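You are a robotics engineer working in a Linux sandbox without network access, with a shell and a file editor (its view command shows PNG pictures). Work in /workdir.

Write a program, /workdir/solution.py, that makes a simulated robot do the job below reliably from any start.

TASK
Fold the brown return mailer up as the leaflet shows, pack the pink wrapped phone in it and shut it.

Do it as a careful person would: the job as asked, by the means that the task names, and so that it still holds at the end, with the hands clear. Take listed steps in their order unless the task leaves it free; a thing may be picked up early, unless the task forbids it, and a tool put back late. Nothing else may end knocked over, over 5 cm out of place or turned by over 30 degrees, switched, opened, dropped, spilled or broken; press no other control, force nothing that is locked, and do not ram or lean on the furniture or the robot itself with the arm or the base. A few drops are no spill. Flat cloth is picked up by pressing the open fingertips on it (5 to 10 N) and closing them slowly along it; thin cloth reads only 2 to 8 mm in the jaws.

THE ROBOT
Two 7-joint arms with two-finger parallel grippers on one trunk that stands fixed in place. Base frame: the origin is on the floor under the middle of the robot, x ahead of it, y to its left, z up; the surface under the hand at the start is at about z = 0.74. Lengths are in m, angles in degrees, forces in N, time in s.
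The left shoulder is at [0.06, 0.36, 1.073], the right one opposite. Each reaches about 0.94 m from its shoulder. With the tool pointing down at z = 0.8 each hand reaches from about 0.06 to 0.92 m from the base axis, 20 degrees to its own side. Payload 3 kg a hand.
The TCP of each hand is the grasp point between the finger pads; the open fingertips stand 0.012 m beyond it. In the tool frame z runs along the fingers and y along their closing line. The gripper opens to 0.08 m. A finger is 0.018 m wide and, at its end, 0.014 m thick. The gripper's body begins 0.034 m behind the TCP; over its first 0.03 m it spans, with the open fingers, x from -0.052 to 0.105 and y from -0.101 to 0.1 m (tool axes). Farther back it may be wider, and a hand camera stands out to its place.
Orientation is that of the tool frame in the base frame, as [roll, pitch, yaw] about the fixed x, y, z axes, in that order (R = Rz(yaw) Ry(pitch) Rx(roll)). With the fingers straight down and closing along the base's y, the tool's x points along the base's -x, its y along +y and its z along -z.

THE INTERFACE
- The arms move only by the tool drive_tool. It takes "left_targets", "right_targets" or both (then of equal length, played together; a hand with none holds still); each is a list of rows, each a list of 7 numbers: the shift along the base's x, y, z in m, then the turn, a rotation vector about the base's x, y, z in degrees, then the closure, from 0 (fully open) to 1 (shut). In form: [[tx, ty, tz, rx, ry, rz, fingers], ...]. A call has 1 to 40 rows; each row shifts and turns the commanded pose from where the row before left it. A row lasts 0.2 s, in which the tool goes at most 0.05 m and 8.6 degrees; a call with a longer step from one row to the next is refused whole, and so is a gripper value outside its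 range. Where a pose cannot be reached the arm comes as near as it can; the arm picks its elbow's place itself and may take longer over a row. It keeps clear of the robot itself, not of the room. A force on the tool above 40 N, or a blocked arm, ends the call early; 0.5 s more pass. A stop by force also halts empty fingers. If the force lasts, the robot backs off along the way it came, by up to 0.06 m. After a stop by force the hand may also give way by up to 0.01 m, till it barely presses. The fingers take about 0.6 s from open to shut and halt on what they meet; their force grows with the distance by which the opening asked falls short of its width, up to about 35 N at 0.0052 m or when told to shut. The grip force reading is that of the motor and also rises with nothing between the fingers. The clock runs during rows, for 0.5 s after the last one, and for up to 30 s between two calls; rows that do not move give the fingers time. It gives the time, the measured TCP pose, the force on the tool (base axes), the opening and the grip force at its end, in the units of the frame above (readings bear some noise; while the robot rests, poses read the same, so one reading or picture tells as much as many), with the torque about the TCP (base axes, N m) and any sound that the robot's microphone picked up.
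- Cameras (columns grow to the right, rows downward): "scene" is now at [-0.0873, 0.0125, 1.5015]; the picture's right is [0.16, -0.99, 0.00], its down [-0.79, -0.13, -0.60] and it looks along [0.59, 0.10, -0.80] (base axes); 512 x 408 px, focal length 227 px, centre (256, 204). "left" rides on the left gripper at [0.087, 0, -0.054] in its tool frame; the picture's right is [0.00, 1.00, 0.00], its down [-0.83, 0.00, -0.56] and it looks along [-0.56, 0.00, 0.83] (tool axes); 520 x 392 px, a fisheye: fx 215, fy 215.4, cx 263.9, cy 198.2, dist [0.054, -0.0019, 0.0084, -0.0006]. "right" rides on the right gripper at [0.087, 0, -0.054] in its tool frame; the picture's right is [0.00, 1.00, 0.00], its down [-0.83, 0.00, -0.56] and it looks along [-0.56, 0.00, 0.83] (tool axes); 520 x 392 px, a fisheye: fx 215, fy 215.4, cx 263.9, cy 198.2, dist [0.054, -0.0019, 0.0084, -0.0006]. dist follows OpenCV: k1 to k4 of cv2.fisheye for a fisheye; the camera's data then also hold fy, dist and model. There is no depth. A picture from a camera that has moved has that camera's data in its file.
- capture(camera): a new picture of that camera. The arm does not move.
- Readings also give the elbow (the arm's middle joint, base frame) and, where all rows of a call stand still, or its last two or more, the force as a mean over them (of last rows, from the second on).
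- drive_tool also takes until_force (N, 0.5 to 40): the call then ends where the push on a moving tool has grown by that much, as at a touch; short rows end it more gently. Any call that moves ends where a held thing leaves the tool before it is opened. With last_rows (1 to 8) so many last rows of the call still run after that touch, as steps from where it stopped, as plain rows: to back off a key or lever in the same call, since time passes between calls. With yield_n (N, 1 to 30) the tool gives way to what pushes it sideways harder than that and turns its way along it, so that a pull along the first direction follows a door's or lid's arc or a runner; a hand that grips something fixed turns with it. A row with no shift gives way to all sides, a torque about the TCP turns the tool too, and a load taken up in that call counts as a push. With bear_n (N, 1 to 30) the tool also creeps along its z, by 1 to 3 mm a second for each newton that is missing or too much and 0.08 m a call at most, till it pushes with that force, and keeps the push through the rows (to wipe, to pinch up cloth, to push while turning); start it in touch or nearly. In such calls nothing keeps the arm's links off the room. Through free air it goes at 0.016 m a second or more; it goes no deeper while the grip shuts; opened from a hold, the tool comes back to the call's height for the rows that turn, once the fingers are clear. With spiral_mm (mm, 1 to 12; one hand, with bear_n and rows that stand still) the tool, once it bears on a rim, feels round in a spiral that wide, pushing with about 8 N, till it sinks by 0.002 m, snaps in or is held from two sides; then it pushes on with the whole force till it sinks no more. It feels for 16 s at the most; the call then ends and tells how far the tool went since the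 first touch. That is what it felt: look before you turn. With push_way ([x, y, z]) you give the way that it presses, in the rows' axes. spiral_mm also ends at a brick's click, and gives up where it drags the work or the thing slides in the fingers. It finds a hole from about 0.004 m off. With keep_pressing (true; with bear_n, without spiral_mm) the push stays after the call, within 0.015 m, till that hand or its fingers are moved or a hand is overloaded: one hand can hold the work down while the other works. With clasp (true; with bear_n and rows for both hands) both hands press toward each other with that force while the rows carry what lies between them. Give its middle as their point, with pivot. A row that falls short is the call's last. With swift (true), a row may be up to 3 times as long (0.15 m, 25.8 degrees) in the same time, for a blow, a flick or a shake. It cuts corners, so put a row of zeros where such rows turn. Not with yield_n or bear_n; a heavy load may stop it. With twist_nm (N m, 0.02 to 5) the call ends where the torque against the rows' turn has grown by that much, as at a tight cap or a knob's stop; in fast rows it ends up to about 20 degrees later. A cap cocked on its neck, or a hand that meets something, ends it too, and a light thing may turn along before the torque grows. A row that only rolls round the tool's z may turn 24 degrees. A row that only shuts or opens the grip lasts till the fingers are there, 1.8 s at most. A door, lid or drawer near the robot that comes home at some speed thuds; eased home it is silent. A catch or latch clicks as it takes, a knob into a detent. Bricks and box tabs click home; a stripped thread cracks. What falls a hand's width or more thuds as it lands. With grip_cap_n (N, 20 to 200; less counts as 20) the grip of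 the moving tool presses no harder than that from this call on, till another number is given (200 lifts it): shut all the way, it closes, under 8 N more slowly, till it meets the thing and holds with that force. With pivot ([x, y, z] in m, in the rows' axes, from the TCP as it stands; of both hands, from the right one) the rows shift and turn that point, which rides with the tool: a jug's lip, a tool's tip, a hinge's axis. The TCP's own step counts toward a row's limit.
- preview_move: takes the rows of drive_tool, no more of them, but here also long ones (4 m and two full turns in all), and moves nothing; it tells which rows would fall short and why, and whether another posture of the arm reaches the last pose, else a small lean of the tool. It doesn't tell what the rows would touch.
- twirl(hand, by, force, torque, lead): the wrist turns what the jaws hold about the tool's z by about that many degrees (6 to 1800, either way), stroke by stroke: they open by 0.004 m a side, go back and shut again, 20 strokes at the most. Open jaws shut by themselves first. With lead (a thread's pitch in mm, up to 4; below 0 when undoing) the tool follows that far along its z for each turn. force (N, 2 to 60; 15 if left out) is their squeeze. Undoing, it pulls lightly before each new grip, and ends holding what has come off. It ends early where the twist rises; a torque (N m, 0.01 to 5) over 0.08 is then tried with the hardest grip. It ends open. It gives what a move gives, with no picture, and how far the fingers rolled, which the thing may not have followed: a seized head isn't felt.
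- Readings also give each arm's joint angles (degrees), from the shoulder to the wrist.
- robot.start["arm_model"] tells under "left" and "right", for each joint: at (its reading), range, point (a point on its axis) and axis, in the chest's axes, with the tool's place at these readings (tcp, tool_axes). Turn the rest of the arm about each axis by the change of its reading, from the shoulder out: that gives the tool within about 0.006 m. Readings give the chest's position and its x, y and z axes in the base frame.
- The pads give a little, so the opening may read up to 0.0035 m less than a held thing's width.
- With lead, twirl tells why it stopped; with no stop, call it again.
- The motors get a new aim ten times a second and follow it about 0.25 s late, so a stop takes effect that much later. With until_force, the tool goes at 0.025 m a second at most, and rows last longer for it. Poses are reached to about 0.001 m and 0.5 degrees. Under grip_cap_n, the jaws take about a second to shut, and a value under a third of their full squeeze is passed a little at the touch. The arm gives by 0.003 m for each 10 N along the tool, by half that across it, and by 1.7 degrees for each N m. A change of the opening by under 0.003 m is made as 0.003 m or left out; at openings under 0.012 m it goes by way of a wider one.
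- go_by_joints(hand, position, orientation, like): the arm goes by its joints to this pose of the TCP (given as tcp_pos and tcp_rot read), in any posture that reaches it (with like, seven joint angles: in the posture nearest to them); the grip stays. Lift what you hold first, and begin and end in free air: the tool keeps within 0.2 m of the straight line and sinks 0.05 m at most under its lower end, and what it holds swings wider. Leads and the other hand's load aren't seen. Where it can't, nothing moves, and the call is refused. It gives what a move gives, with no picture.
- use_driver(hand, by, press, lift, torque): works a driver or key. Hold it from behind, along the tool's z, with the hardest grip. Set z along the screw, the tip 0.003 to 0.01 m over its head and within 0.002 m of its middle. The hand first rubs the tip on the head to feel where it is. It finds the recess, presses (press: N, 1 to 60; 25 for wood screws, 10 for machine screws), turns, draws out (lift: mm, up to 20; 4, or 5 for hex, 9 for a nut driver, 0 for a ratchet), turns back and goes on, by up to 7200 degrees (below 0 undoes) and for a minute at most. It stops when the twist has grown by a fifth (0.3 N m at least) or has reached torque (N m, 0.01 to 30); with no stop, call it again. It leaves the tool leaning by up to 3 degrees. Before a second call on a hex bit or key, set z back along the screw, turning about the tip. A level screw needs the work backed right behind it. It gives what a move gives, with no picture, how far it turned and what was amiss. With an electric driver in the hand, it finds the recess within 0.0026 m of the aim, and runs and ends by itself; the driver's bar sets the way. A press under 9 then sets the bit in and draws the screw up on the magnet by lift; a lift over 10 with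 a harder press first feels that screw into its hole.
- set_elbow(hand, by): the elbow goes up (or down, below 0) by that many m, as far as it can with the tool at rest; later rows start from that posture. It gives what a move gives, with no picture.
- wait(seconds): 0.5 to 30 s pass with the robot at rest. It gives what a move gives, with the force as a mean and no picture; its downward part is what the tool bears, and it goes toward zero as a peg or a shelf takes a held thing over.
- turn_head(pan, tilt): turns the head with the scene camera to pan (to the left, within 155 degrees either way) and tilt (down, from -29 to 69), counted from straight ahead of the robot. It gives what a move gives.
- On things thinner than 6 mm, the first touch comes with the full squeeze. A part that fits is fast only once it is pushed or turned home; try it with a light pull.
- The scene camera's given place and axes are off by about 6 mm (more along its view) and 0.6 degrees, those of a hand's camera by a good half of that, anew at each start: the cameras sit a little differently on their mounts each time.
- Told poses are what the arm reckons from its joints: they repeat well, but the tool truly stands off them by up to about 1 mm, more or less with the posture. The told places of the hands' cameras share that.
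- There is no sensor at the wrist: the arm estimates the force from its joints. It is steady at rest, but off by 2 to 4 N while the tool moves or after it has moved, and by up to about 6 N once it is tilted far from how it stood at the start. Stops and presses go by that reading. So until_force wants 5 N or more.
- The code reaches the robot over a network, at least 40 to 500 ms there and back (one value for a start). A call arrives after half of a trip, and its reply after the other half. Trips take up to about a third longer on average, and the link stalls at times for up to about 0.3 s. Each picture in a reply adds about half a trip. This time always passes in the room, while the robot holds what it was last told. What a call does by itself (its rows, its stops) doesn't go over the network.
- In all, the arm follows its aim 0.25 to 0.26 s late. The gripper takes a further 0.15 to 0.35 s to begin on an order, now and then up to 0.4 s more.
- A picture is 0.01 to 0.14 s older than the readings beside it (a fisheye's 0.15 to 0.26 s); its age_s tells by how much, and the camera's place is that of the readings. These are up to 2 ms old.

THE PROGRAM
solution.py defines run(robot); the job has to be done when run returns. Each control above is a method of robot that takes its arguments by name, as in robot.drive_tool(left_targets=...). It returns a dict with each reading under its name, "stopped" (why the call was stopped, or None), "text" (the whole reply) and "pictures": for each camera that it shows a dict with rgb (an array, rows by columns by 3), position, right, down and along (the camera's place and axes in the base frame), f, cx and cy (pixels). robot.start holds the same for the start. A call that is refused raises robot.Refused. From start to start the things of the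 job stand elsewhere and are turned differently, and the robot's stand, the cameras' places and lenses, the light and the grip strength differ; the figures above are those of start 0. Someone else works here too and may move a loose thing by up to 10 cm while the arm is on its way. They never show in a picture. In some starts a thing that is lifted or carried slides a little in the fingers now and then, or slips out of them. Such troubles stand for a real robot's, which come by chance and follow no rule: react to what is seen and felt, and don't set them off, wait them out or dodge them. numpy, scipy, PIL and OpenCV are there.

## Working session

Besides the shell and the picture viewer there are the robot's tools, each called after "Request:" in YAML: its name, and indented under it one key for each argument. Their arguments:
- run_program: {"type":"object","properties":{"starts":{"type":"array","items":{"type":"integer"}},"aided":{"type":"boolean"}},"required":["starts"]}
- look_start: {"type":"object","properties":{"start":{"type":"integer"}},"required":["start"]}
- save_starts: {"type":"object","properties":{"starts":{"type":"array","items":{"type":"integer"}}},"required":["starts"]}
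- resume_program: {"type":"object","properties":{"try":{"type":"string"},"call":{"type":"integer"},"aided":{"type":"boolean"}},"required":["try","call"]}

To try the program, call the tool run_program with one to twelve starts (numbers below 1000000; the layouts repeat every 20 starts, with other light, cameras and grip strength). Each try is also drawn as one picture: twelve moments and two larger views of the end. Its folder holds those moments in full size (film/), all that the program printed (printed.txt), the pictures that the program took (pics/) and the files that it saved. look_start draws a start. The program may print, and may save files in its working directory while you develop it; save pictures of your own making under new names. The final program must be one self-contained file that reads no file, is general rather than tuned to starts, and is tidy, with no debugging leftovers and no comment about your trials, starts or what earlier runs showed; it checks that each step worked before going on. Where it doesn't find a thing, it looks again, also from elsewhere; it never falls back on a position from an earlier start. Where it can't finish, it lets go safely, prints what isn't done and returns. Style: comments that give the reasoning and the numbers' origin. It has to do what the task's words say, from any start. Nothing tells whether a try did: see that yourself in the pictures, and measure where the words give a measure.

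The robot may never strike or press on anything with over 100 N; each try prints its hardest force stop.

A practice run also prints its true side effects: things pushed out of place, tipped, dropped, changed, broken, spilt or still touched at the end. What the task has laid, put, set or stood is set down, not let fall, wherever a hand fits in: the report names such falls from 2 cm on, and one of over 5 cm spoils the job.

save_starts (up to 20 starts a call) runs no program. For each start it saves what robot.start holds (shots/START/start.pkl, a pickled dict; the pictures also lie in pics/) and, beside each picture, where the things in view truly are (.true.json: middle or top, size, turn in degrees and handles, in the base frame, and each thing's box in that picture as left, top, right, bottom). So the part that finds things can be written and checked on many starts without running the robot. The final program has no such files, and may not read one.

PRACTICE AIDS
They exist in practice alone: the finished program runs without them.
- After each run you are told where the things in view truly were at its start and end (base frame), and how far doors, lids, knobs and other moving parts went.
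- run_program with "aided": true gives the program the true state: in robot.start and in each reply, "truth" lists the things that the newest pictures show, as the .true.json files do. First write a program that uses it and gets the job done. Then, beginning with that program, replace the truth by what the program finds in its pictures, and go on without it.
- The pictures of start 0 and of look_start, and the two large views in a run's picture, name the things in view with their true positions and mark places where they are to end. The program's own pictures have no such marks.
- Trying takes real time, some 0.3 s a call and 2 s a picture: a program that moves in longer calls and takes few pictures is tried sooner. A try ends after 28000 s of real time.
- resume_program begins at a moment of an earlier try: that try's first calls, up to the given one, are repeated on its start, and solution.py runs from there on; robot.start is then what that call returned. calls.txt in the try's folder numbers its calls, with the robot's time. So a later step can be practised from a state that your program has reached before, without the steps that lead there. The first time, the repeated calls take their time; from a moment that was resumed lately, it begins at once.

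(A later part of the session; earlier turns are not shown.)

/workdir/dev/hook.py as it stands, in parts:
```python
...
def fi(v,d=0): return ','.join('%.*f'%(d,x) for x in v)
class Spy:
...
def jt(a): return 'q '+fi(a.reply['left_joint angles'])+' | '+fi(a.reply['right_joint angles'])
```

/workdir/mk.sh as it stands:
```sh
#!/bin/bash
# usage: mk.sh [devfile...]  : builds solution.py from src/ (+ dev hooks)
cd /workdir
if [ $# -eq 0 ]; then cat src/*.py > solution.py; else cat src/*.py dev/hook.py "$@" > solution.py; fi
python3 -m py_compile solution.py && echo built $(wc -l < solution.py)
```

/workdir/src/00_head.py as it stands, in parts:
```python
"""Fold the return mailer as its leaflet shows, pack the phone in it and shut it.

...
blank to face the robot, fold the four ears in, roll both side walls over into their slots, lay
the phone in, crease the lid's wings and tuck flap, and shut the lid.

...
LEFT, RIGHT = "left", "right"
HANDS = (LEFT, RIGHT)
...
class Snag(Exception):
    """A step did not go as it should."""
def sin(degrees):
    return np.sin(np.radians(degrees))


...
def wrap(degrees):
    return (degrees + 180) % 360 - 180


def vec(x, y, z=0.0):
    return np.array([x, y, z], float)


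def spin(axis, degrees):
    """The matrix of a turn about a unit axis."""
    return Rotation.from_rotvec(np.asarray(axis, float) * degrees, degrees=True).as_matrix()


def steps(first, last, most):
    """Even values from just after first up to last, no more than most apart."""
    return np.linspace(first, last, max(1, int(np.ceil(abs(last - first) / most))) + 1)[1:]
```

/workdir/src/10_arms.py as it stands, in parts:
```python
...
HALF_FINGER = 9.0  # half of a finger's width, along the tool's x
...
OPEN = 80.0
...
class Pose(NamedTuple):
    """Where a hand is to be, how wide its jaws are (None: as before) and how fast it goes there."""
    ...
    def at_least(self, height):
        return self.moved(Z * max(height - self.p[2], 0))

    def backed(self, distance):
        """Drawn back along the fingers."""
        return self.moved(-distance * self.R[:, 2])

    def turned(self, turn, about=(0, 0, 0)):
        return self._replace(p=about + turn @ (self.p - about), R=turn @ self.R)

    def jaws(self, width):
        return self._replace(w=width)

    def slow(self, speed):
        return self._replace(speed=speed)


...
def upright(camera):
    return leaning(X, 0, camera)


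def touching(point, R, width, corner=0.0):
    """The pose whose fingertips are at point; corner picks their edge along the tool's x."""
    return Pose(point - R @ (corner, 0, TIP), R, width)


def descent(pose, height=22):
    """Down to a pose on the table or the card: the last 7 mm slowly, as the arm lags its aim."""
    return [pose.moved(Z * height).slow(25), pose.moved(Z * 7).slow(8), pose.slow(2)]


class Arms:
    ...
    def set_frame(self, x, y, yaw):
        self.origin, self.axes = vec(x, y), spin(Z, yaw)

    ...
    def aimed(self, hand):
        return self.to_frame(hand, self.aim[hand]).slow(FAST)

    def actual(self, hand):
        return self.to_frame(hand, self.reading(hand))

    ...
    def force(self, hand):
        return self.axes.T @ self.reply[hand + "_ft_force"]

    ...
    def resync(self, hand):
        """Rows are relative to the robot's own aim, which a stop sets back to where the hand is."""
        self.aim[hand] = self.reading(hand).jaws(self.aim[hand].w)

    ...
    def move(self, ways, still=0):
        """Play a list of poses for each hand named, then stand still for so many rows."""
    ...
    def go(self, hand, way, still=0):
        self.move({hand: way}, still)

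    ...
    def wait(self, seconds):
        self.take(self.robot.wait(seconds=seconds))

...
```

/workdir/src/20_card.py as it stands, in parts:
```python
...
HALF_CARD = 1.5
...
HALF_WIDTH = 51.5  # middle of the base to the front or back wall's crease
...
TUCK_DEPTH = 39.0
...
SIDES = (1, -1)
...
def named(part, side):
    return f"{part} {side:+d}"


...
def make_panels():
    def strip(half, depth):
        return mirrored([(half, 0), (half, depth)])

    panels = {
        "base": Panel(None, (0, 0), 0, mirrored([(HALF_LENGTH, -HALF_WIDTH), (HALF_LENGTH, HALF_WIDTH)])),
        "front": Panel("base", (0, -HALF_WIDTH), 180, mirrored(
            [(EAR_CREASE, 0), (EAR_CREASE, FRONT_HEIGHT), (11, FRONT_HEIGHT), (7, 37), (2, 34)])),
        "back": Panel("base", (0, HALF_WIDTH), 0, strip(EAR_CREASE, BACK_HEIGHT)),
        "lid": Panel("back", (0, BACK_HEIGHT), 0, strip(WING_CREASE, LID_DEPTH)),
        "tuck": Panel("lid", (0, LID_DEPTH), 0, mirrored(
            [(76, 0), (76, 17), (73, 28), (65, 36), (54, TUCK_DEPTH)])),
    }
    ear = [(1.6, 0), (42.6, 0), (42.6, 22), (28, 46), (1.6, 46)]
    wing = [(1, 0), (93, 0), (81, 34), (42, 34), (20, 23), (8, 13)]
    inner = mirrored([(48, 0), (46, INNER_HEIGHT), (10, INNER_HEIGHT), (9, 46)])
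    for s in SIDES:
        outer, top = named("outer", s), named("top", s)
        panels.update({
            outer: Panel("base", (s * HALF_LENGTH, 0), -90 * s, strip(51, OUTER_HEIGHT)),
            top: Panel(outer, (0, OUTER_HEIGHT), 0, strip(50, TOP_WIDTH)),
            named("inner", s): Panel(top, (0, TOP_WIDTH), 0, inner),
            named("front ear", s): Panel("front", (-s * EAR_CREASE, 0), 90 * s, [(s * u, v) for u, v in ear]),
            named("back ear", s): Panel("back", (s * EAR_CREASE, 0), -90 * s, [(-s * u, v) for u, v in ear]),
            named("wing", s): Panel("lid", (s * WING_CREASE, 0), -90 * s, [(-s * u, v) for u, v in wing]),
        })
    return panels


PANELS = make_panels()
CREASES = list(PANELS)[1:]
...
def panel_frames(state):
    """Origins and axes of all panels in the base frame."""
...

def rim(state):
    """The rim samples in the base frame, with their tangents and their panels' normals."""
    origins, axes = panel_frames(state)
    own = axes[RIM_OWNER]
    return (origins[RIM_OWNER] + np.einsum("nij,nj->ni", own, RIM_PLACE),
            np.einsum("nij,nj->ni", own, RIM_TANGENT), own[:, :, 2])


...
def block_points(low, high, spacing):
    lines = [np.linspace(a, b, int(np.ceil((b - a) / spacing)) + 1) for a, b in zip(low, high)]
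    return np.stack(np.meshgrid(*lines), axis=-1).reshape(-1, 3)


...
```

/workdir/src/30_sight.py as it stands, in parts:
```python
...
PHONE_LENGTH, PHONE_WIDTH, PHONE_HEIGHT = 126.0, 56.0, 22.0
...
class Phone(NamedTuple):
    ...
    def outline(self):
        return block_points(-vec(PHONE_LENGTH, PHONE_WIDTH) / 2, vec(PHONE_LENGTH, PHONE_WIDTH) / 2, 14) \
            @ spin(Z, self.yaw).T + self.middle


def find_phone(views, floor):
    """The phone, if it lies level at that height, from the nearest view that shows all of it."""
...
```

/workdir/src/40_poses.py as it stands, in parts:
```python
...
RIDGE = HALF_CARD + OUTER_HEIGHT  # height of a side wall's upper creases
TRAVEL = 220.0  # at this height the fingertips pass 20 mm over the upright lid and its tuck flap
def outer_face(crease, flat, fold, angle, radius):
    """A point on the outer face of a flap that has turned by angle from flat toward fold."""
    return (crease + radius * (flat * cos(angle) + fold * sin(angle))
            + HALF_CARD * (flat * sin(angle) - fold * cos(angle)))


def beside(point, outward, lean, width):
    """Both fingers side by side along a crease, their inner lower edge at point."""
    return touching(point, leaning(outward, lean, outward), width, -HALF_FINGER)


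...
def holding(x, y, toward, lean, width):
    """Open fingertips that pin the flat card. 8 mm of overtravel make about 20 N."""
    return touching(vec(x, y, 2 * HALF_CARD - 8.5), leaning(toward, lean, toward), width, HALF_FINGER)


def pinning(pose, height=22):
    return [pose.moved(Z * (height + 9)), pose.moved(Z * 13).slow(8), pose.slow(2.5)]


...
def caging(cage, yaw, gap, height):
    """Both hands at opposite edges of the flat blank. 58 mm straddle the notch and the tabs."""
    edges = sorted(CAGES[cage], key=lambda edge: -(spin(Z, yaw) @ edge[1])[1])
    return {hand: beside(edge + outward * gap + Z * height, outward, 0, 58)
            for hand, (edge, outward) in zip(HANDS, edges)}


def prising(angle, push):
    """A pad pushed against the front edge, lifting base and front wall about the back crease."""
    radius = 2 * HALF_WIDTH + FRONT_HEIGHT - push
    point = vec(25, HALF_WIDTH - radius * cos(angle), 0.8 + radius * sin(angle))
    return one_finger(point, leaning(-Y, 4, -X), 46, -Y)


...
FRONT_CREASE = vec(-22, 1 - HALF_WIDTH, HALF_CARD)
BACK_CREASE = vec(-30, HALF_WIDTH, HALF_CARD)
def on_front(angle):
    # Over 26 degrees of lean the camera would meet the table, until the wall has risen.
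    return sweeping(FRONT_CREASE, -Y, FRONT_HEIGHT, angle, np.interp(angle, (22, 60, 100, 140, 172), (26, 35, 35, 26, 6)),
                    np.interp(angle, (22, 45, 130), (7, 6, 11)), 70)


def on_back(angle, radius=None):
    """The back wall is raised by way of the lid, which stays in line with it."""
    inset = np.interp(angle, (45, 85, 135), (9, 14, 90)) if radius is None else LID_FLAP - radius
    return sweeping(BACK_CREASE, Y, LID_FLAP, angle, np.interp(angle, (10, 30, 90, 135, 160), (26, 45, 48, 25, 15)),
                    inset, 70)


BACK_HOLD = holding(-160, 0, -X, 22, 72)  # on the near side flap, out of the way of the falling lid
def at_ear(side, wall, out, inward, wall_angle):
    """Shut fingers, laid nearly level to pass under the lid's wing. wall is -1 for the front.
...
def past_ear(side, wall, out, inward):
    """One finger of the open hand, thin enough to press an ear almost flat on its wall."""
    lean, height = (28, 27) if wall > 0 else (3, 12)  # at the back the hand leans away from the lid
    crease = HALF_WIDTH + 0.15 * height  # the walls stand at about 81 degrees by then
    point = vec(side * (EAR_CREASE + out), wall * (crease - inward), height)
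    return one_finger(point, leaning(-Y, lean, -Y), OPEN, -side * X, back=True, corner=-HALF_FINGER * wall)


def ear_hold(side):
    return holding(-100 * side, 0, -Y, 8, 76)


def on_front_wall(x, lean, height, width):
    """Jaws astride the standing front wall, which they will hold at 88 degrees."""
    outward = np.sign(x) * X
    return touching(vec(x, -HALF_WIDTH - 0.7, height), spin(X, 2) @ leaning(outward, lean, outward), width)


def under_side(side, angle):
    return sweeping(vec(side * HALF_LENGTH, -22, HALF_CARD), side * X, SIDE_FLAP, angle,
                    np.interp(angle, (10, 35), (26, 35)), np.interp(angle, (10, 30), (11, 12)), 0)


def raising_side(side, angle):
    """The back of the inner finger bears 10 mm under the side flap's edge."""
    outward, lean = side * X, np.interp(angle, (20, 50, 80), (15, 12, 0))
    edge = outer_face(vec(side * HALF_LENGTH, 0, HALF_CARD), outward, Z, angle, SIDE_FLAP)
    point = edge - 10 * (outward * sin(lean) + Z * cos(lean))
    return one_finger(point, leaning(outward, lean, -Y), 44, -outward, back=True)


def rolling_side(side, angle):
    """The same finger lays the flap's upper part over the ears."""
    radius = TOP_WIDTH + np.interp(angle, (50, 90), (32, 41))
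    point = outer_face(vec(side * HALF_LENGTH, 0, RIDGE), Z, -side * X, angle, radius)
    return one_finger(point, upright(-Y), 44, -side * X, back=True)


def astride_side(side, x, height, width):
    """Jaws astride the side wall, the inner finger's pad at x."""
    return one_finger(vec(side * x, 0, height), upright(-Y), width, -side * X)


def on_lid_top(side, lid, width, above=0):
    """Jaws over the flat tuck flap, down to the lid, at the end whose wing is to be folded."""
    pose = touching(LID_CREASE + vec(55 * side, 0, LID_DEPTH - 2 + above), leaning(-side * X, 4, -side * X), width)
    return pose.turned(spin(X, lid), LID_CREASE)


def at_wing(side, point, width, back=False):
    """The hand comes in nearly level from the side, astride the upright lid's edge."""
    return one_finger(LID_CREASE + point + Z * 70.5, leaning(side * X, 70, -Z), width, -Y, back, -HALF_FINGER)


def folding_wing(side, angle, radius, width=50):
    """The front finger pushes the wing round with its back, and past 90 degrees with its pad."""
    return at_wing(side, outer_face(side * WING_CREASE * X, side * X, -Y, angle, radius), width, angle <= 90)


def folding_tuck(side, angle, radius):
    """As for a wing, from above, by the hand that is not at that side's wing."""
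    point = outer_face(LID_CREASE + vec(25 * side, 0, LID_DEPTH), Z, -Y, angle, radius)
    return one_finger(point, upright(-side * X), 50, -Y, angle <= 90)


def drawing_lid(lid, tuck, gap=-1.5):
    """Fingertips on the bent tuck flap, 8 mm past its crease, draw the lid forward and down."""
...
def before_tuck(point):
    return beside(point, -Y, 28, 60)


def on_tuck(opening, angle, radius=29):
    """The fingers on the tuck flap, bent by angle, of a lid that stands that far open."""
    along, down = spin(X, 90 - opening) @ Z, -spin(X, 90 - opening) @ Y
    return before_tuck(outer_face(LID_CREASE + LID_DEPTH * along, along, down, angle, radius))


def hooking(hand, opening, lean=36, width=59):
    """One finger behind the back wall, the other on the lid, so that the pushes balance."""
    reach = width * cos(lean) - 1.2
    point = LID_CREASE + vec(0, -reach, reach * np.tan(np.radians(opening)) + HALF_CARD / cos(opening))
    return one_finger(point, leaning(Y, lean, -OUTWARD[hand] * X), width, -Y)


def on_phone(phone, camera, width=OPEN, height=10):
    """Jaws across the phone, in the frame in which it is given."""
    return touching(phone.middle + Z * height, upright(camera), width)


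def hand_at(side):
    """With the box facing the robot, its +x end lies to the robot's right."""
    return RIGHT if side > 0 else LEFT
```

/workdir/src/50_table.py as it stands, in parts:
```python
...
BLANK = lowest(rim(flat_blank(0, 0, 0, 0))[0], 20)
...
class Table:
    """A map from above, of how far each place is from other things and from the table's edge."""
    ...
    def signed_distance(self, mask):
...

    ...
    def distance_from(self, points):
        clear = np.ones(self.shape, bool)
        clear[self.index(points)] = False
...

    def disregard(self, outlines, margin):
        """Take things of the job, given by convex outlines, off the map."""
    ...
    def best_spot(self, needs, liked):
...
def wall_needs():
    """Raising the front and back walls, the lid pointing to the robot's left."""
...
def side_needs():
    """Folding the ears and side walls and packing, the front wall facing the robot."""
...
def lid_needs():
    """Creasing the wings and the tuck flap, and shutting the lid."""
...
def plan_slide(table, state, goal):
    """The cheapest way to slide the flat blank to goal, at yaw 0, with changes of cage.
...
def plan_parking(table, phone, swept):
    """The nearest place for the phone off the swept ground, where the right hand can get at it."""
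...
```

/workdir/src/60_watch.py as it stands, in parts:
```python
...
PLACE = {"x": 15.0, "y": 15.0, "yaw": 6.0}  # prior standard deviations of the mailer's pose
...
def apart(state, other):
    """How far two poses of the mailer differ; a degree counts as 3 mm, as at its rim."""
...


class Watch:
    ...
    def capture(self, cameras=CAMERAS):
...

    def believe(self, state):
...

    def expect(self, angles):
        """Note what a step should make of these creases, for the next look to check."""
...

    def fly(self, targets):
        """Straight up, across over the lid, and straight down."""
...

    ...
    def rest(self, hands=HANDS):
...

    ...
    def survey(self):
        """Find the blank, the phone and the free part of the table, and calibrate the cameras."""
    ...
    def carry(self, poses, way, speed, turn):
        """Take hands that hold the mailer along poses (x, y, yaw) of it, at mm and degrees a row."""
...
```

```bash
cd /workdir; cat > src/70_job.py <<'E'
# ---------------------------------------------------------------------------------------------
# The job
# ---------------------------------------------------------------------------------------------

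# Card springs back: a crease bent to 124 degrees keeps 62, one held at 148 for 15 s keeps 87.
WALL_PRESS = 148
WALL_HOLD_TIME = 15
WING_HOLD_TIME = 17
PACKED = vec(10, 0, 2 * HALF_CARD)  # off the middle, away from the hand that steadies the box


def ears_of(side):
    return [named("front ear", side), named("back ear", side)]


def strips_of(side):
    return [named(part, side) for part in ("outer", "top", "inner")]


class Job(Watch):
    def __init__(self, robot):
        super().__init__(robot)
        self.undone = "find the mailer and the phone"
        self.spots = []  # (needs, origin) of the stretches of work still to come
        self.latched = set()
        self.phone_in_hand = False

    def run(self):
        self.until("find the mailer and the phone", lambda: self.spots, self.plan, look=False)
        self.until("slide the blank to a free spot", self.in_place, self.slide, tries=7)
        self.until("raise the front wall", lambda: self.box["front"] > 78, self.raise_front)
        self.until("raise the back wall", lambda: self.box["back"] > 78, self.raise_back)
        self.spots.pop(0)
        self.until("turn the box to face the robot", self.in_place, self.turn)
        for side in SIDES:
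            self.until("fold the ears in", lambda: min(self.box[ear] for ear in ears_of(side)) > 72,
                       lambda: self.fold_ears(side))
        for side in SIDES:
            self.until("roll the side walls over", lambda: self.side_done(side), lambda: self.fold_side(side))
        self.until("pack the phone", self.packed, self.pack)
        self.spots.pop(0)
        for side in SIDES:
            self.until("fold the lid's wings", lambda: self.box[named("wing", side)] > 88,
                       lambda: self.fold_wing(side))
        self.until("shut the lid", self.shut, self.close)

    def until(self, what, done, step, tries=4, look=True):
        """Do a step and look at the result, till it is as it should be."""
        self.undone = what
        for _ in range(tries):
            if done():
                return
            try:
                step()
            except (Snag, self.robot.Refused) as snag:
                print(f"Trying again to {what}: {snag}")
                self.let_go()
            if look:
                self.look()
        if not done():
            raise Snag("it does not work after several tries")

    def let_go(self):
        """Loosen the jaws, draw the fingers straight back and rise, from whatever they were at."""
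        arms = self.arms
        for hand in HANDS:
            for _ in range(2):
                try:
                    arms.resync(hand)
                    if arms.aimed(hand).p[2] < TRAVEL - 5:
                        arms.grip(hand, min(arms.width(hand) + 14, OPEN))
                        back = arms.aimed(hand).backed(55).slow(12)
                        arms.go(hand, [back, back.at_least(TRAVEL).slow(25)])
                    break
                except Snag:
                    continue

    # Getting things into place

    def plan(self):
        self.survey()
        # Where the arms have room on all sides and reach best.
        liked = (wall_needs(), vec(440, 110)), (side_needs(), vec(440, 110)), (lid_needs(), vec(410, 50))
        self.spots = [(needs, self.table.best_spot(needs, place)) for needs, place in liked]

    def goal(self):
        needs, origin = self.spots[0]
        return dict(x=origin[0], y=origin[1], yaw=needs.yaw)

    def in_place(self):
        return apart(self.box, self.goal()) < 15

    def clear_phone(self, way=()):
        """Put the phone aside if it lies where card or fingers will go. Tells whether it did."""
        swept = [BLANK @ spin(Z, yaw).T + vec(x, y) for x, y, yaw in way]
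        for needs, origin in self.spots:
            points = needs.points()
            swept.append(points[points[:, 2] < PHONE_HEIGHT + 15] + origin)
        swept = np.vstack(swept)
        if self.table.distance_from(swept)[self.table.index(self.phone.outline())].min() > 20:
            return False
        place = plan_parking(self.table, self.phone, swept)
        self.pick_phone()
        self.arms.set_frame(0, 0, 0)
        self.lay_phone([], on_phone(place, spin(Z, place.yaw) @ X, 0))
        self.phone = place
        self.believe(self.box)
        return True

    def pick_phone(self):
        arms = self.arms
        arms.set_frame(0, 0, 0)
        try:
            for _ in range(4):
                # Of the two ways round, the one with the camera toward the robot or its right.
                along = spin(Z, self.phone.yaw) @ X
                grasp = on_phone(self.phone, along * np.sign(along @ (spin(Z, 235) @ X)))
                self.fly({RIGHT: grasp.moved(Z * 75)})
                seen = find_phone(self.capture(("scene", RIGHT)), self.box["z"])
                if seen is None:
                    raise Snag("the phone is not where it was")
                moved = np.linalg.norm(seen.middle - self.phone.middle) + abs(wrap(2 * (seen.yaw - self.phone.yaw))) / 2
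                self.phone = seen
                if moved < 10:
                    break
            along = spin(Z, self.phone.yaw) @ X
            grasp = on_phone(self.phone, along * np.sign(along @ grasp.R[:, 0]))
            arms.go(RIGHT, [grasp.moved(Z * 25).slow(25), grasp.slow(10)])
            arms.grip(RIGHT, 0)
            self.check_phone_held()
            # Over the trays, and no higher, in case it slips.
            arms.go(RIGHT, [grasp.jaws(0).moved(Z * 32).slow(10)])
        finally:
            self.believe(self.box)

    def check_phone_held(self):
        if abs(self.arms.width(RIGHT) - PHONE_WIDTH) > 8:
            raise Snag("the phone is not in the jaws")

    def lay_phone(self, way, place):
        arms = self.arms
        arms.go(RIGHT, [pose.slow(20) for pose in way] + [place.moved(Z * 32).slow(20)])
        self.check_phone_held()
        arms.go(RIGHT, [place.moved(Z * 8).slow(10), place.slow(3)])
        arms.grip(RIGHT, PHONE_WIDTH + 7)
        arms.go(RIGHT, [arms.aimed(RIGHT).moved(Z * 50).slow(10)])

    def slide(self):
        """Cage the flat blank between both hands' fingertips and slide it."""
        cage, stretch, way = plan_slide(self.table, self.box, self.spots[0][1])
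        if self.clear_phone(way):
            return
        yaw = self.box["yaw"]
        # Pressed 1.4 mm into its edges, the blank clings and lifts a little with the fingers.
        wide, tight, raised, loose = (caging(cage, yaw, *at) for at in ((8, 1), (-1.2, 1), (-1.4, 7), (8, 5)))
        self.approach({hand: wide[hand].moved(Z * 70) for hand in HANDS})
        self.arms.move({hand: descent(wide[hand]) for hand in HANDS})
        self.arms.move({hand: [tight[hand].slow(3), raised[hand].slow(3)] for hand in HANDS})
        self.carry(raised, stretch, 8, 2)
        self.arms.move({hand: [loose[hand], loose[hand].moved(Z * 40)] for hand in HANDS})

    def turn(self):
        """Lead the box by the top of its upright lid."""
        if self.clear_phone():
            return
        top = on_panel(self.box, "tuck", 0, TUCK_DEPTH)
        pinch = Pose(top - 8 * Z, upright(-X), 50)
        self.rest([RIGHT])
        self.approach({LEFT: pinch.moved(Z * 45)})
        self.arms.go(LEFT, [pinch.slow(15)])
        self.arms.grip(LEFT, 0)
        self.lead(LEFT, 15)
        self.arms.grip(LEFT, 50)
        self.arms.go(LEFT, [self.arms.aimed(LEFT).moved(Z * 45)])

    def lead(self, hand, lift):
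        """Slide the box to its spot with the hand that holds it, that end lifted off the table."""
        held = self.arms.aimed(hand)
        self.arms.go(hand, [held.moved(Z * lift).slow(5)])
        self.carry({hand: held.moved(Z * lift)}, [list(self.goal().values())], 10, 6)
        self.arms.go(hand, [held.slow(4)])

    # The front and back walls

    def raise_front(self):
        if apart(self.box, self.goal()) > 35:
            return self.slide()
        if self.clear_phone():
            return
        arms, begun = self.arms, self.box["front"]
        self.expect({"front": 87, "back": 8, **{named("front ear", side): -10 for side in SIDES}})
        hold = holding(22, 16, Y, 20, 64).moved(-Z)
        if begun < 15:
            # No finger gets under flat card. So the front edge is prised up, about the back crease,
            # till that crease keeps a bend that leaves the edge in the air.
            pin, edge = holding(22, 82, Y, 22, 64), prising(0, -6)
            self.approach({LEFT: pin.moved(Z * 80), RIGHT: edge.moved(Z * 70)})
            arms.move({LEFT: pinning(pin), RIGHT: descent(edge)})
            arms.go(RIGHT, [prising(0, 0).slow(3), prising(0, 4.3).slow(1.5)]
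                    + [prising(angle, 4.3) for angle in (0, 1, 3, *range(6, 43, 4))]
                    + [prising(*at) for at in ((37, 2), (31, 0), (25, -2), (20, -12))])
            ramp = on_front(20)
            arms.go(RIGHT, [ramp.moved(vec(0, -25, 25)), ramp.moved(-25 * Y), ramp.slow(8)])
            arms.go(LEFT, [pin.moved(Z * 13).slow(5), pin.moved(Z * 40)] + pinning(hold, 20))
            start = 20
        else:
            start = max(20, begun - 12)
            self.approach({LEFT: hold.moved(Z * 90), RIGHT: on_front(start).moved(vec(0, -25, 60))})
            arms.move({LEFT: pinning(hold), RIGHT: [on_front(start).moved(-25 * Y), on_front(start).slow(8)]})
        arms.go(RIGHT, [on_front(angle) for angle in steps(start, 140, 6)])
        arms.go(LEFT, [hold.moved(Z * 13).slow(5), hold.moved(vec(0, 60, 60))])
        self.press_wall(RIGHT, FRONT_CREASE, -Y, WALL_PRESS)
        arms.go(RIGHT, [on_front(angle) for angle in range(144, 69, -6)] + [on_front(70).moved(vec(0, -20, 40))])

    def press_wall(self, hand, crease, outward, angle):
        """Press a wall down to that angle, by the fingertips' measured height, and let it set."""
        arms = self.arms
        pose = beside(outer_face(crease, outward, Z, angle, 34), outward, 16, 70)
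        depth = 0
        for _ in range(8):
            arms.go(hand, [pose.moved(-Z * depth).slow(2)], still=1)
            short = arms.actual(hand).p[2] - pose.p[2]
            if short < 0.7 or arms.force(hand)[2] > 28:
                break
            depth += min(3, short + 1)
        arms.go(hand, [pose.moved(-1.5 * Z).slow(4)])
        arms.wait(WALL_HOLD_TIME)

    def raise_back(self):
        arms, start = self.arms, max(5, self.box["back"] - 3 if self.box["back"] < 30 else self.box["back"] - 10)
        self.expect({"back": 87, "front": self.box["front"], "lid": 0, "tuck": 0,
                     **{named(part, side): 0 for part in ("back ear", "wing") for side in SIDES}})
        behind = on_back(start).moved(25 * Y)
        self.approach({LEFT: behind.moved(Z * 60), RIGHT: BACK_HOLD.moved(Z * 90)})
        arms.move({LEFT: [behind.slow(20)], RIGHT: pinning(BACK_HOLD)})
        arms.go(LEFT, [on_back(start).slow(8)] + [on_back(angle) for angle in steps(start, 125, 5)])
        # The fingers slide down to the wall itself, lest the lid's crease give way instead.
        down = zip((128, 131, 134, 136, 137, 138), (96, 84, 72, 60, 48, 36))
        arms.move({LEFT: [on_back(*at) for at in down],
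                   RIGHT: [BACK_HOLD.moved(Z * 13).slow(5), BACK_HOLD.moved(vec(-40, 0, 60))]})
        self.press_wall(LEFT, BACK_CREASE, Y, WALL_PRESS + 2)
        up = zip(range(148, 81, -6), (36, 38, 42, 48, 56, 66, 78, 92, 108, 126, 146, 165))
        arms.go(LEFT, [on_back(*at) for at in up] + [on_back(80).moved(vec(0, 20, 30))])

    # The ears and the side walls

    def fold_ears(self, side):
        if apart(self.box, self.goal()) > 35:
            return self.turn()
        if self.clear_phone():
            return
        arms, worker, holder = self.arms, hand_at(side), hand_at(-side)
        walls = {-1: self.box["front"], 1: self.box["back"]}
        ears = dict(zip(walls, (self.box[ear] for ear in ears_of(side))))
        self.expect({**dict.fromkeys(ears_of(side), 85), "front": 80, "back": 80})
        hold, aside = ear_hold(side), past_ear(side, -1, 60, 0).moved(Z * 100)
        self.approach({worker: aside, holder: hold.moved(Z * 100)})
        arms.go(holder, pinning(hold, 60))
        # Shut fingers sweep an ear round and in, till it keeps about 60 degrees.
        round_and_in = ((33, 10), (28, 28), (17, 43), (0, 46), (-11, 46), (20, 46))
        flat = [wall for wall in walls if ears[wall] < 45]
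        if flat:
            clear = at_ear(side, -1, 58, 0, 85).moved(vec(side * 20, -20, 90))
            arms.go(worker, [clear])
            for wall in flat:
                behind = min(0, 46 * sin(ears[wall])) - 16
                arms.go(worker, [at_ear(side, wall, 58, behind, walls[wall]), at_ear(side, wall, 33, behind, walls[wall])]
                        + [at_ear(side, wall, *at, walls[wall]).slow(10) for at in round_and_in]
                        + [at_ear(side, wall, 58, 46, walls[wall])])
            arms.go(worker, [clear, aside])
        # One finger then presses it back almost onto its wall, so that it keeps a right angle.
        arms.go(worker, [past_ear(side, -1, 34, 20).moved(Z * 40)])
        for wall in walls:
            arms.go(worker, [past_ear(side, wall, 34, 20)]
                    + [past_ear(side, wall, *at).slow(10) for at in ((0, 24), (-18, 25), (-28, 16), (-31, 8))], still=2)
            arms.go(worker, [past_ear(side, wall, *at).slow(12) for at in ((-22, 22), (0, 26), (34, 24))])
        arms.move({worker: [past_ear(side, 1, 64, 44).moved(Z * 100)],
                   holder: [hold.moved(Z * 13).slow(5), hold.moved(Z * 70), hold.moved(vec(-60 * side, -30, 130))]})

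    def side_done(self, side):
        return side in self.latched and self.box[named("outer", side)] > 80

    def fold_side(self, side):
        if apart(self.box, self.goal()) > 35:
            return self.turn()
        if self.clear_phone():
            return
        arms, worker, holder = self.arms, hand_at(side), hand_at(-side)
        outward, begun = side * X, self.box[named("outer", side)]
        self.expect({**dict.fromkeys(strips_of(side), 90), "front": 88, "back": 88, "lid": 0})
        self.latched.discard(side)
        pinch, ramp = on_front_wall(-42 * side, 22, 25, 48), under_side(side, 16)
        self.approach({holder: pinch.moved(vec(-30 * side, -10, 110)), worker: ramp.moved(40 * outward + 100 * Z)})
        arms.go(holder, [pinch.moved(Z * 35), pinch.slow(12)])
        arms.grip(holder, 0)
        pinch = pinch.jaws(0)
        if begun < 15:
            # Tipped back by its front wall, the box lifts the side flap off the table; a sloping
            # finger goes under the flap, and the box is set down again.
            arms.go(worker, [ramp.moved(25 * outward + 25 * Z), ramp.moved(25 * outward).slow(8)])
            tipped = [pinch.turned(spin(X, -angle), vec(0, HALF_WIDTH + 1)) for angle in (0, 3, 8, 14, 20, 26)]
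            arms.go(holder, tipped)
            arms.go(worker, [ramp.slow(8)])
            arms.go(holder, tipped[::-1] + [pinch.moved(-1.5 * Z)])
            arms.go(worker, [under_side(side, angle) for angle in (19, *range(24, 66, 5), 58, 50, 42, 34)]
                    + [under_side(side, 34).moved(30 * outward + 10 * Z)])
        if not self.latched:
            self.straighten_back(side)
        self.roll_over(side)
        arms.grip(holder, 40)
        arms.go(holder, [arms.aimed(holder).backed(45).slow(15)])

    def straighten_back(self, side):
        """The ears have pushed the back wall out; a push on the lid brings it upright again."""
        hand = hand_at(side)

        def behind_lid(y, z):
            return touching(vec(60 * side, y + HALF_FINGER + HALF_CARD, z), upright(-Y), 0)

        self.arms.go(hand, [self.arms.aimed(hand).at_least(TRAVEL), behind_lid(135, 205), behind_lid(135, 162),
                            behind_lid(38, 162).slow(15)], still=1)
        self.arms.go(hand, [behind_lid(75, 162), behind_lid(75, 205), behind_lid(0, 205).moved(side * 140 * X)])

    def roll_over(self, side):
        arms, hand, clicks = self.arms, hand_at(side), self.arms.clicks
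        first = raising_side(side, 26)
        arms.go(hand, [first.moved(vec(30 * side, 0, 40)), first.moved(side * 15 * X)])
        arms.go(hand, [raising_side(side, angle) for angle in (26, *steps(26, 90, 6))]
                + [rolling_side(side, angle) for angle in range(10, 91, 10)])
        # Astride the wall, the inner finger takes the inner strip down and draws it to the wall.
        arms.go(hand, [astride_side(side, 59, 38, 44).slow(5), astride_side(side, 61, 26, 36).slow(5)])
        for x, height in ((66, 18), (70.5, 13.5), (75, 10.5), (79, 8.5)):
            arms.go(hand, [astride_side(side, x, height, 95.5 - x).slow(4)], still=1)
        # The tab takes its slot only within a millimetre, so the jaws narrow by halves of one.
        for width in np.arange(11.5, 8.4, -0.5):
            if arms.clicks > clicks:
                break
            arms.go(hand, [astride_side(side, 90.2 - 8, 12, 16)], still=1)
            arms.go(hand, [astride_side(side, 90.2 - width / 2, height, width) for height in (12, 12, 12, 10, 8)], still=1)
        arms.grip(hand, 26)
        arms.go(hand, [arms.aimed(hand).moved(Z * 58).slow(10)])
        # A press of about 14 N on the ridge seats the tab.
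        ridge = touching(vec(95 * side, -8, RIDGE + HALF_CARD), upright(-Y), 0)
        arms.go(hand, [ridge.moved(Z * 14)], still=3)
        arms.go(hand, [ridge.moved(Z * 2).slow(6), ridge.moved(-6 * Z).slow(2)], still=1)
        arms.go(hand, [ridge.moved(Z * 22), ridge.moved(vec(80 * side, 0, 80))])
        if arms.clicks > clicks:
            self.latched.add(side)

    # The phone and the lid

    def packed(self):
        offset = self.arms.axes.T @ (self.phone.middle - self.arms.origin)
        return abs(offset[0]) < 30 and abs(offset[1]) < 28

    def pack(self):
        arms = self.arms
        self.expect({"lid": -30})
        pinch = on_front_wall(-56, 32, 28, 44)
        self.approach({LEFT: pinch.moved(Z * 70)})
        arms.go(LEFT, [pinch.moved(Z * 35), pinch.slow(12)])
        arms.grip(LEFT, 0)
        self.pick_phone()
        # The hand is wider than the box: it comes in over the front wall and pushes the lid back.
        place = on_phone(Phone(PACKED, 0), X, 0)
        round_the_box = [place.moved(vec(230, arms.aimed(RIGHT).p[1], 29)), place.moved(vec(230, -105, 29))]
        over_the_wall = [place.moved(vec(5, y, z)) for y, z in ((-105, 29), (-105, 47), (0, 47))]
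        self.lay_phone(round_the_box[arms.aimed(RIGHT).p[1] < 0:] + over_the_wall, place)
        arms.go(RIGHT, [place.jaws(None).moved(at).slow(15) for at in (vec(0, -60, 70), vec(120, -80, 120))])
        self.spots[0] = self.spots[-1]
        self.lead(LEFT, 3)
        arms.grip(LEFT, 36)
        arms.go(LEFT, [arms.aimed(LEFT).backed(45).slow(15), arms.aimed(LEFT).moved(vec(-100, -10, 110))])

    def fold_wing(self, side):
        """One hand holds the lid upright; the other folds the wing round and pinches it flat."""
        arms, worker, holder = self.arms, hand_at(side), hand_at(-side)
        lid = self.box["back"] + self.box["lid"] - 89
        with_tuck = side == SIDES[-1] and self.box["tuck"] < 45
        self.expect({named("wing", side): 100, "lid": -10, **({"tuck": 60} if with_tuck else {})})
        behind = folding_wing(side, -20, 24)
        self.approach({holder: on_lid_top(side, lid, 60, 60), worker: behind.moved(vec(110 * side, -30, 40))})
        arms.go(holder, [on_lid_top(side, lid, 60).slow(12)])
        arms.grip(holder, 0)
        arms.go(holder, [on_lid_top(side, angle, 0, -0.5) for angle in steps(lid, 0, 4)])
        # The finger's back pushes farther and farther out, so that the other finger clears the lid.
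        round_to = [folding_wing(side, angle, np.interp(angle, (30, 50, 60, 90), (24, 27, 29, 40)))
                    for angle in range(-10, 91, 10)]
        arms.go(worker, [behind.moved(side * 40 * X), behind] + round_to
                + [folding_wing(side, angle, 26) for angle in range(100, 141, 10)] + [folding_wing(side, 145, 28, 30)]
                + [at_wing(side, vec(side * x, -out), width) for x, out, width in ((52, 15, 24), (50, 12, 16))])
        arms.go(worker, [at_wing(side, vec(side * 50, -4.5), 6).jaws(0)], still=3)
        pinched = arms.reply["t"]
        arms.grip(holder, 40)
        arms.go(holder, [on_lid_top(side, 0, 50, 50)])
        if with_tuck:
            self.fold_tuck(side)
        arms.wait(np.clip(WING_HOLD_TIME - (arms.reply["t"] - pinched), 0.5, 30))
        off = [at_wing(side, vec(side * x, -out), 40) for x, out in ((70, 26), (100, 26), (150, 26))]
        arms.go(worker, [at_wing(side, vec(side * 52, -22), 36).slow(6), off[0].slow(10), off[1].slow(10),
                         off[2].moved(Z * 28)])

    def fold_tuck(self, side):
        """While the other hand's pinch on the wing holds the lid."""
        hand, behind = hand_at(-side), folding_tuck(side, -18, 33)
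        round_to = [folding_tuck(side, angle, np.interp(angle, (40, 60, 90), (32, 35, 45))) for angle in range(-10, 91, 10)]
        self.arms.go(hand, [behind.moved(Z * 25), behind] + round_to
                     + [folding_tuck(side, angle, 31) for angle in range(100, 126, 5)], still=2)
        free = folding_tuck(side, 90.5, 31)
        self.arms.go(hand, [folding_tuck(side, angle, 31) for angle in (115, 105, 95)]
                     + [free.moved(Z * 25), free.moved(Z * 70)])

    def shut(self):
        return self.box["back"] + self.box["lid"] > 174

    def close(self):
        arms, pusher, hook = self.arms, LEFT, RIGHT
        lid, tuck = self.box["back"] + self.box["lid"] - 89, self.box["tuck"]
        self.expect({"lid": 91, "tuck": 90, **{named("wing", side): 92 for side in SIDES}})
        over = drawing_lid(lid, tuck, 10)
        self.rest([hook])
        self.approach({pusher: over.moved(Z * 50)})
        arms.go(pusher, [over.slow(10)] + [drawing_lid(angle, tuck).slow(8) for angle in (lid, *steps(lid, 60, 5))])
        # The other hand takes the lid over; the pusher will slide the box 5 mm back against it.
        grip = hooking(hook, 30).moved(5 * Y)
        arms.go(hook, [grip.moved(vec(160, 50, 160)), grip.moved(vec(60, 50, 70)), grip.moved(vec(0, 30, 40)),
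                       grip.moved(vec(0, 4, 6)), grip.slow(3)])
        shifted = arms.origin + arms.axes @ (5 * Y)
        self.believe(dict(self.box, x=shifted[0], y=shifted[1]))
        arms.move({pusher: [arms.aimed(pusher).moved(vec(0, -12, 8)), on_tuck(30, 45, 32)],
                   hook: [hooking(hook, 30).moved(-1.5 * Z).slow(2)]})
        arms.go(pusher, [on_tuck(30, angle) for angle in (55, 65, 75, 85, 95, 102, 108, 112)])
        # The tuck flap, held bent past a right angle, goes in behind the front wall.
        for opening, y, z in ((26, -39, 61), (22, -41, 58), (18, -44, 57), (15, -46.5, 57)):
            arms.move({hook: [hooking(hook, opening).moved(-2 * Z).slow(2)], pusher: [before_tuck(vec(0, y, z)).slow(2)]})
        arms.go(pusher, [before_tuck(vec(0, -60, 60)).slow(5), before_tuck(vec(0, -120, 100))])
        home = hooking(hook, 0, 12, 72)
        arms.go(hook, [hooking(hook, *at).moved(-2.5 * Z).slow(3) for at in ((10, 28, 62), (5, 20, 66), (0, 12, 72))]
                + [home.moved(-4 * Z).slow(2)], still=2)
        arms.go(hook, [home.moved(vec(0, 3, 10)).slow(3), home.moved(vec(0, 3, 60))])


E
cat > src/90_run.py <<'E'
def run(robot):
    job = Job(robot)
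    try:
        job.run()
    except (Snag, robot.Refused) as snag:
        job.let_go()
        print(f"Not done: could not {job.undone} ({snag}), nor do the steps after it.")
        return
    print("The mailer is folded, with the phone in it, and shut.")
E
python3 - <<'E'
s=open('/workdir/src/20_card.py').read()
s=s.replace('''def rim(state):''','''def on_panel(state, name, u, v):
    """A point of a panel, in the box frame."""
    origins, axes = panel_frames(dict(state, x=0, y=0, z=0, yaw=0))
    index = list(PANELS).index(name)
    return origins[index] + axes[index] @ vec(u, v)


def rim(state):''')
open('/workdir/src/20_card.py','w').write(s)
E
cat > dev/job.py <<'E'
# ---- development runner ----
import pickle, base64, zlib, traceback
TN={'front':'fwall','back':'bwall','lid':'lid','tuck':'tuck'}
for s_,n_ in((1,'R'),(-1,'L')):
    for a_,b_ in(('outer','out'),('top','top'),('inner','inn'),('front ear','fear'),('back ear','bear'),('wing','wing')): TN[named(a_,s_)]=n_+b_
def truestate(T,box):
    m=T['brown return mailer']; s=dict(box,x=1000*m['centre'][0],y=1000*m['centre'][1],yaw=m['yaw'])
    for k,n in TN.items():
        if n in T and 'now' in T[n]: s[k]=T[n]['now']
    return s
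CHEAT=False; STOP=None; RESUME=None; TRACE=False
class Dev(Job):
    def look(self):
        loose=set(self.loose)
        try: super().look()
        except Snag as e:
            print('  look failed',e)
            if not CHEAT: raise
        T=self.robot.T; b=self.box
        if 'brown return mailer' in T:
            t=truestate(T,b)
            print('  look n%d t%.0f'%(self.robot.n-1,self.arms.reply['t']),fi([b[k] for k in PLACE]),'err',fi([b['x']-t['x'],b['y']-t['y'],wrap(b['yaw']-t['yaw'])],1),'s%.2f'%self.support,
                  ' '.join('%s=%d/%d'%(TN[k],round(b[k]),round(t[k])) for k in CREASES if k in loose or abs(b[k]-t[k])>4))
            if CHEAT and (apart(b,t)>4 or max(abs(b[k]-t[k]) for k in CREASES)>8): self.believe(t); self.loose.clear(); print('   cheat')
        else: print('  look n%d t%.0f'%(self.robot.n-1,self.arms.reply['t']),fi([b[k] for k in PLACE]),'s%.2f'%self.support,' '.join('%s=%d'%(TN[k],round(b[k])) for k in CREASES if k in loose))
        self.snap()
    support=0
    def locate(self,views):
        self.dump('locate',views); r=super().locate(views); self.support=r.support() if r else 0; return r
    def dump(self,tag,views):
        with open('looks.pkl','ab') as f: pickle.dump(dict(tag=tag,n=self.robot.n-1,box=self.box,loose=set(self.loose),mounts={k:v.copy() for k,v in self.mounts.items()}),f)
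    def approach(self,targets):
        b=self.box
        try: super().approach(targets)
        finally: self.dump('approach',self.views)
        if 'brown return mailer' in self.robot.T:
            t=truestate(self.robot.T,b); e=lambda b:fi([b['x']-t['x'],b['y']-t['y'],wrap(b['yaw']-t['yaw'])],1)
            if apart(self.box,t)>1.6: print('  glance',e(b),'->',e(self.box))
    def snap(self):
        d={k:v for k,v in self.__dict__.items() if k not in('robot','arms','views','table','spots','phone')}
        d=dict(job=d,table=self.table.__dict__,phone=tuple(self.phone),spots=[(n.yaw,len(n.hands),o) for n,o in self.spots],arms=dict(table=self.arms.table,aim={h:tuple(p) for h,p in self.arms.aim.items()}))
        d['table']={k:v for k,v in d['table'].items() if k in('things','top','shape')}
        pickle.dump(d,open('snap_%d.pkl'%(self.robot.n-1+self.n0),'wb'))
    n0=0
    def restore(self,d):
        self.__dict__.update(d['job']); self.phone=Phone(*d['phone']); self.believe(self.box)
        tb=self.table=Table.__new__(Table); tb.__dict__.update(d['table']); tb.cells=block_points(tb.CORNER,tb.FAR_CORNER,tb.CELL).reshape(*tb.shape,3); tb.inside=tb.signed_distance(tb.top); tb.disregard([vec(0,-750)[None]],1)
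        N={(n.yaw,len(n.hands)):n for n in(wall_needs(),side_needs(),lid_needs())}; self.spots=[(N[y,k],o) for y,k,o in d['spots']]
        self.arms.table=d['arms']['table']; self.arms.aim={h:Pose(*p) for h,p in d['arms']['aim'].items()}
    def until(self,what,done,step,**kw):
        self.stage=getattr(self,'stage',0)+1
        if self.stage<self.skip: return
        if STOP and self.stage>STOP: raise SystemExit
        print(self.stage,what); super().until(what,done,step,**kw)
        if self.stage==1: print('  spots',[fi(o[:2]) for n,o in self.spots],'tab',fi(self.arms.table.values(),1)); self.snap()
    skip=0
def run(robot):
    robot=Spy(robot); job=Dev(robot)
    if RESUME:
        d=pickle.loads(zlib.decompress(base64.b64decode(RESUME[1]))); job.restore(d); job.skip=job.stage; job.stage=0; job.n0=RESUME[0]
        k=3-len(job.spots); job.spots=[job.spots[0]]*k+job.spots
    try: job.run(); print('DONE')
    except SystemExit: pass
    except (Snag,robot.Refused) as e: print('NOT DONE',job.undone,e); job.let_go()
    except Exception: print(traceback.format_exc()[-900:])
    print('t',job.arms.reply['t'],jt(job.arms))
E
cat > dev/c1.py <<'E'
CHEAT=True; STOP=5
E
./mk.sh dev/job.py dev/c1.py
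```

```text
built 1824
```

Request:
run_program:
  starts: [17]
  aided: true

```text
start 17: the program ran to its end; ended at 151 s after 109 calls; force stops 0; side effects: none; picture: runs/087_start17/film.png
truly, at the start (base frame, m): brown return mailer middle [0.426, 0.065, 0.741], turned -17.0 degrees; pink wrapped phone middle [0.539, -0.114, 0.751], turned 156.0 degrees; brown return mailer inside top [0.427, 0.068, 0.743], turned -17.0 degrees; red front shell middle [0.564, -0.318, 0.751], turned -90.0 degrees; white keypad middle [0.424, -0.318, 0.756], turned -90.0 degrees; brown return mailer right front ear middle [0.512, -0.038, 0.741], turned to -0.0 degrees (shut 90.0, open 0.0); green keypad board middle [0.564, -0.403, 0.754], turned -90.0 degrees; small display middle [0.424, -0.403, 0.755], turned -90.0 degrees; large parts board middle [0.507, -0.403, 0.746], turned -90.0 degrees; brown return mailer front wall middle [0.405, -0.006, 0.741], turned to 0.0 degrees (shut 90.0, open 0.0); brown return mailer tuck flap middle [0.49, 0.27, 0.741], turned to -0.0 degrees (shut 90.0, open 0.0); brown return mailer right inner wall middle [0.586, 0.016, 0.741], turned to 0.0 degrees (shut 90.0, open 0.0); brown return mailer right wall top middle [0.562, 0.023, 0.741], turned to 0.0 degrees (shut 90.0, open 0.0); brown return mailer lid middle [0.469, 0.205, 0.741], turned to -0.0 degrees (shut 90.0, open 0.0); brown return mailer right outer wall middle [0.537, 0.03, 0.741], turned to -0.0 degrees (shut 90.0, open 0.0); brown return mailer left lid wing middle [0.376, 0.235, 0.741], turned to 0.0 degrees (shut 90.0, open 0.0)
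truly, at the end (base frame, m): brown return mailer middle [0.461, 0.111, 0.742], turned 0.0 degrees; pink wrapped phone middle [0.634, -0.169, 0.751], turned -180.0 degrees; brown return mailer inside top [0.461, 0.115, 0.743], turned 0.0 degrees; brown return mailer tuck flap middle [0.462, 0.327, 0.742], turned to -0.0 degrees (shut 90.0, open 0.0); brown return mailer front wall middle [0.46, 0.038, 0.742], turned to -0.0 degrees (shut 90.0, open 0.0); brown return mailer lid middle [0.461, 0.258, 0.742], turned to 0.1 degrees (shut 90.0, open 0.0); brown return mailer left lid wing middle [0.363, 0.26, 0.742], turned to 0.0 degrees (shut 90.0, open 0.0); brown return mailer right lid wing middle [0.559, 0.259, 0.742], turned to 0.0 degrees (shut 90.0, open 0.0); brown return mailer right front ear middle [0.572, 0.038, 0.742], turned to 0.1 degrees (shut 90.0, open 0.0); brown return mailer left front ear middle [0.349, 0.039, 0.742], turned to -0.0 degrees (shut 90.0, open 0.0); brown return mailer back wall middle [0.461, 0.186, 0.742], turned to -0.0 degrees (shut 90.0, open 0.0); brown return mailer right outer wall middle [0.577, 0.111, 0.742], turned to 0.0 degrees (shut 90.0, open 0.0); brown return mailer left outer wall middle [0.345, 0.112, 0.742], turned to -0.0 degrees (shut 90.0, open 0.0); brown return mailer left back ear middle [0.349, 0.184, 0.742], turned to -0.0 degrees (shut 90.0, open 0.0); brown return mailer right back ear middle [0.573, 0.184, 0.742], turned to 0.1 degrees (shut 90.0, open 0.0); brown return mailer right wall top middle [0.602, 0.111, 0.742], turned to 0.0 degrees (shut 90.0, open 0.0)
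truly, parts that move: brown return mailer right front ear turns from 90 (shut) to 0 (open) degrees: -0 at the start, -0 to 0.1 on the way, 0.1 at the end; brown return mailer front wall turns from 90 (shut) to 0 (open) degrees: 0 at the start, 0 to 0 on the way, -0 at the end; brown return mailer tuck flap turns from 90 (shut) to 0 (open) degrees: -0 at the start, -0 to -0 on the way, -0 at the end; brown return mailer right inner wall turns from 90 (shut) to 0 (open) degrees: 0 at the start, 0 to 0 on the way, 0 at the end; brown return mailer right wall top turns from 90 (shut) to 0 (open) degrees: 0 at the start, 0 to 0 on the way, 0 at the end; brown return mailer lid turns from 90 (shut) to 0 (open) degrees: -0 at the start, -0 to 0.1 on the way, 0.1 at the end; brown return mailer right outer wall turns from 90 (shut) to 0 (open) degrees: -0 at the start, -0 to -0 on the way, 0 at the end; brown return mailer left lid wing turns from 90 (shut) to 0 (open) degrees: 0 at the start, 0 to 0 on the way, 0 at the end
1 find the mailer and the phone
  spots ['460,110', '440,110', '410,50'] tab 740.5,740.1
2 slide the blank to a free spot
  look n40 t49 426,65,-17 err -0.1,0.9,0.1 s0.83 
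  look n59 t76 426,65,-17 err -0.1,0.9,0.1 s0.83 
  glance -0.1,0.9,0.1 -> -0.2,1.9,-0.0
  look n73 t95 460,112,-0 err -0.9,1.0,-0.1 s0.91 
3 raise the front wall
Trying again to raise the front wall: the right hand did not get where it was sent
  look n82 t109 460,112,-0 err -0.8,0.9,-0.2 s0.89 fwall=0/0 bwall=0/0 Rfear=11/0 Lfear=2/0
   cheat
Trying again to raise the front wall: the right hand did not get where it was sent
  look n91 t123 460,112,-0 err -0.7,0.9,-0.0 s0.90 fwall=-1/0 bwall=0/0 Rfear=1/0 Lfear=6/0
Trying again to raise the front wall: the right hand did not get where it was sent
  look n100 t136 460,112,-0 err -0.7,0.8,-0.0 s0.91 fwall=-1/0 bwall=0/0 Rfear=0/0 Lfear=5/0
Trying again to raise the front wall: the right hand did not get where it was sent
  look n109 t150 460,112,-0 err -0.7,1.1,-0.0 s0.91 fwall=-1/0 bwall=0/0 Rfear=0/0 Lfear=5/0
NOT DONE raise the front wall it does not work after several tries
t 150.2 q 30,-17,-28,154,6,41,-92 | 16,4,24,134,13,35,-60
```

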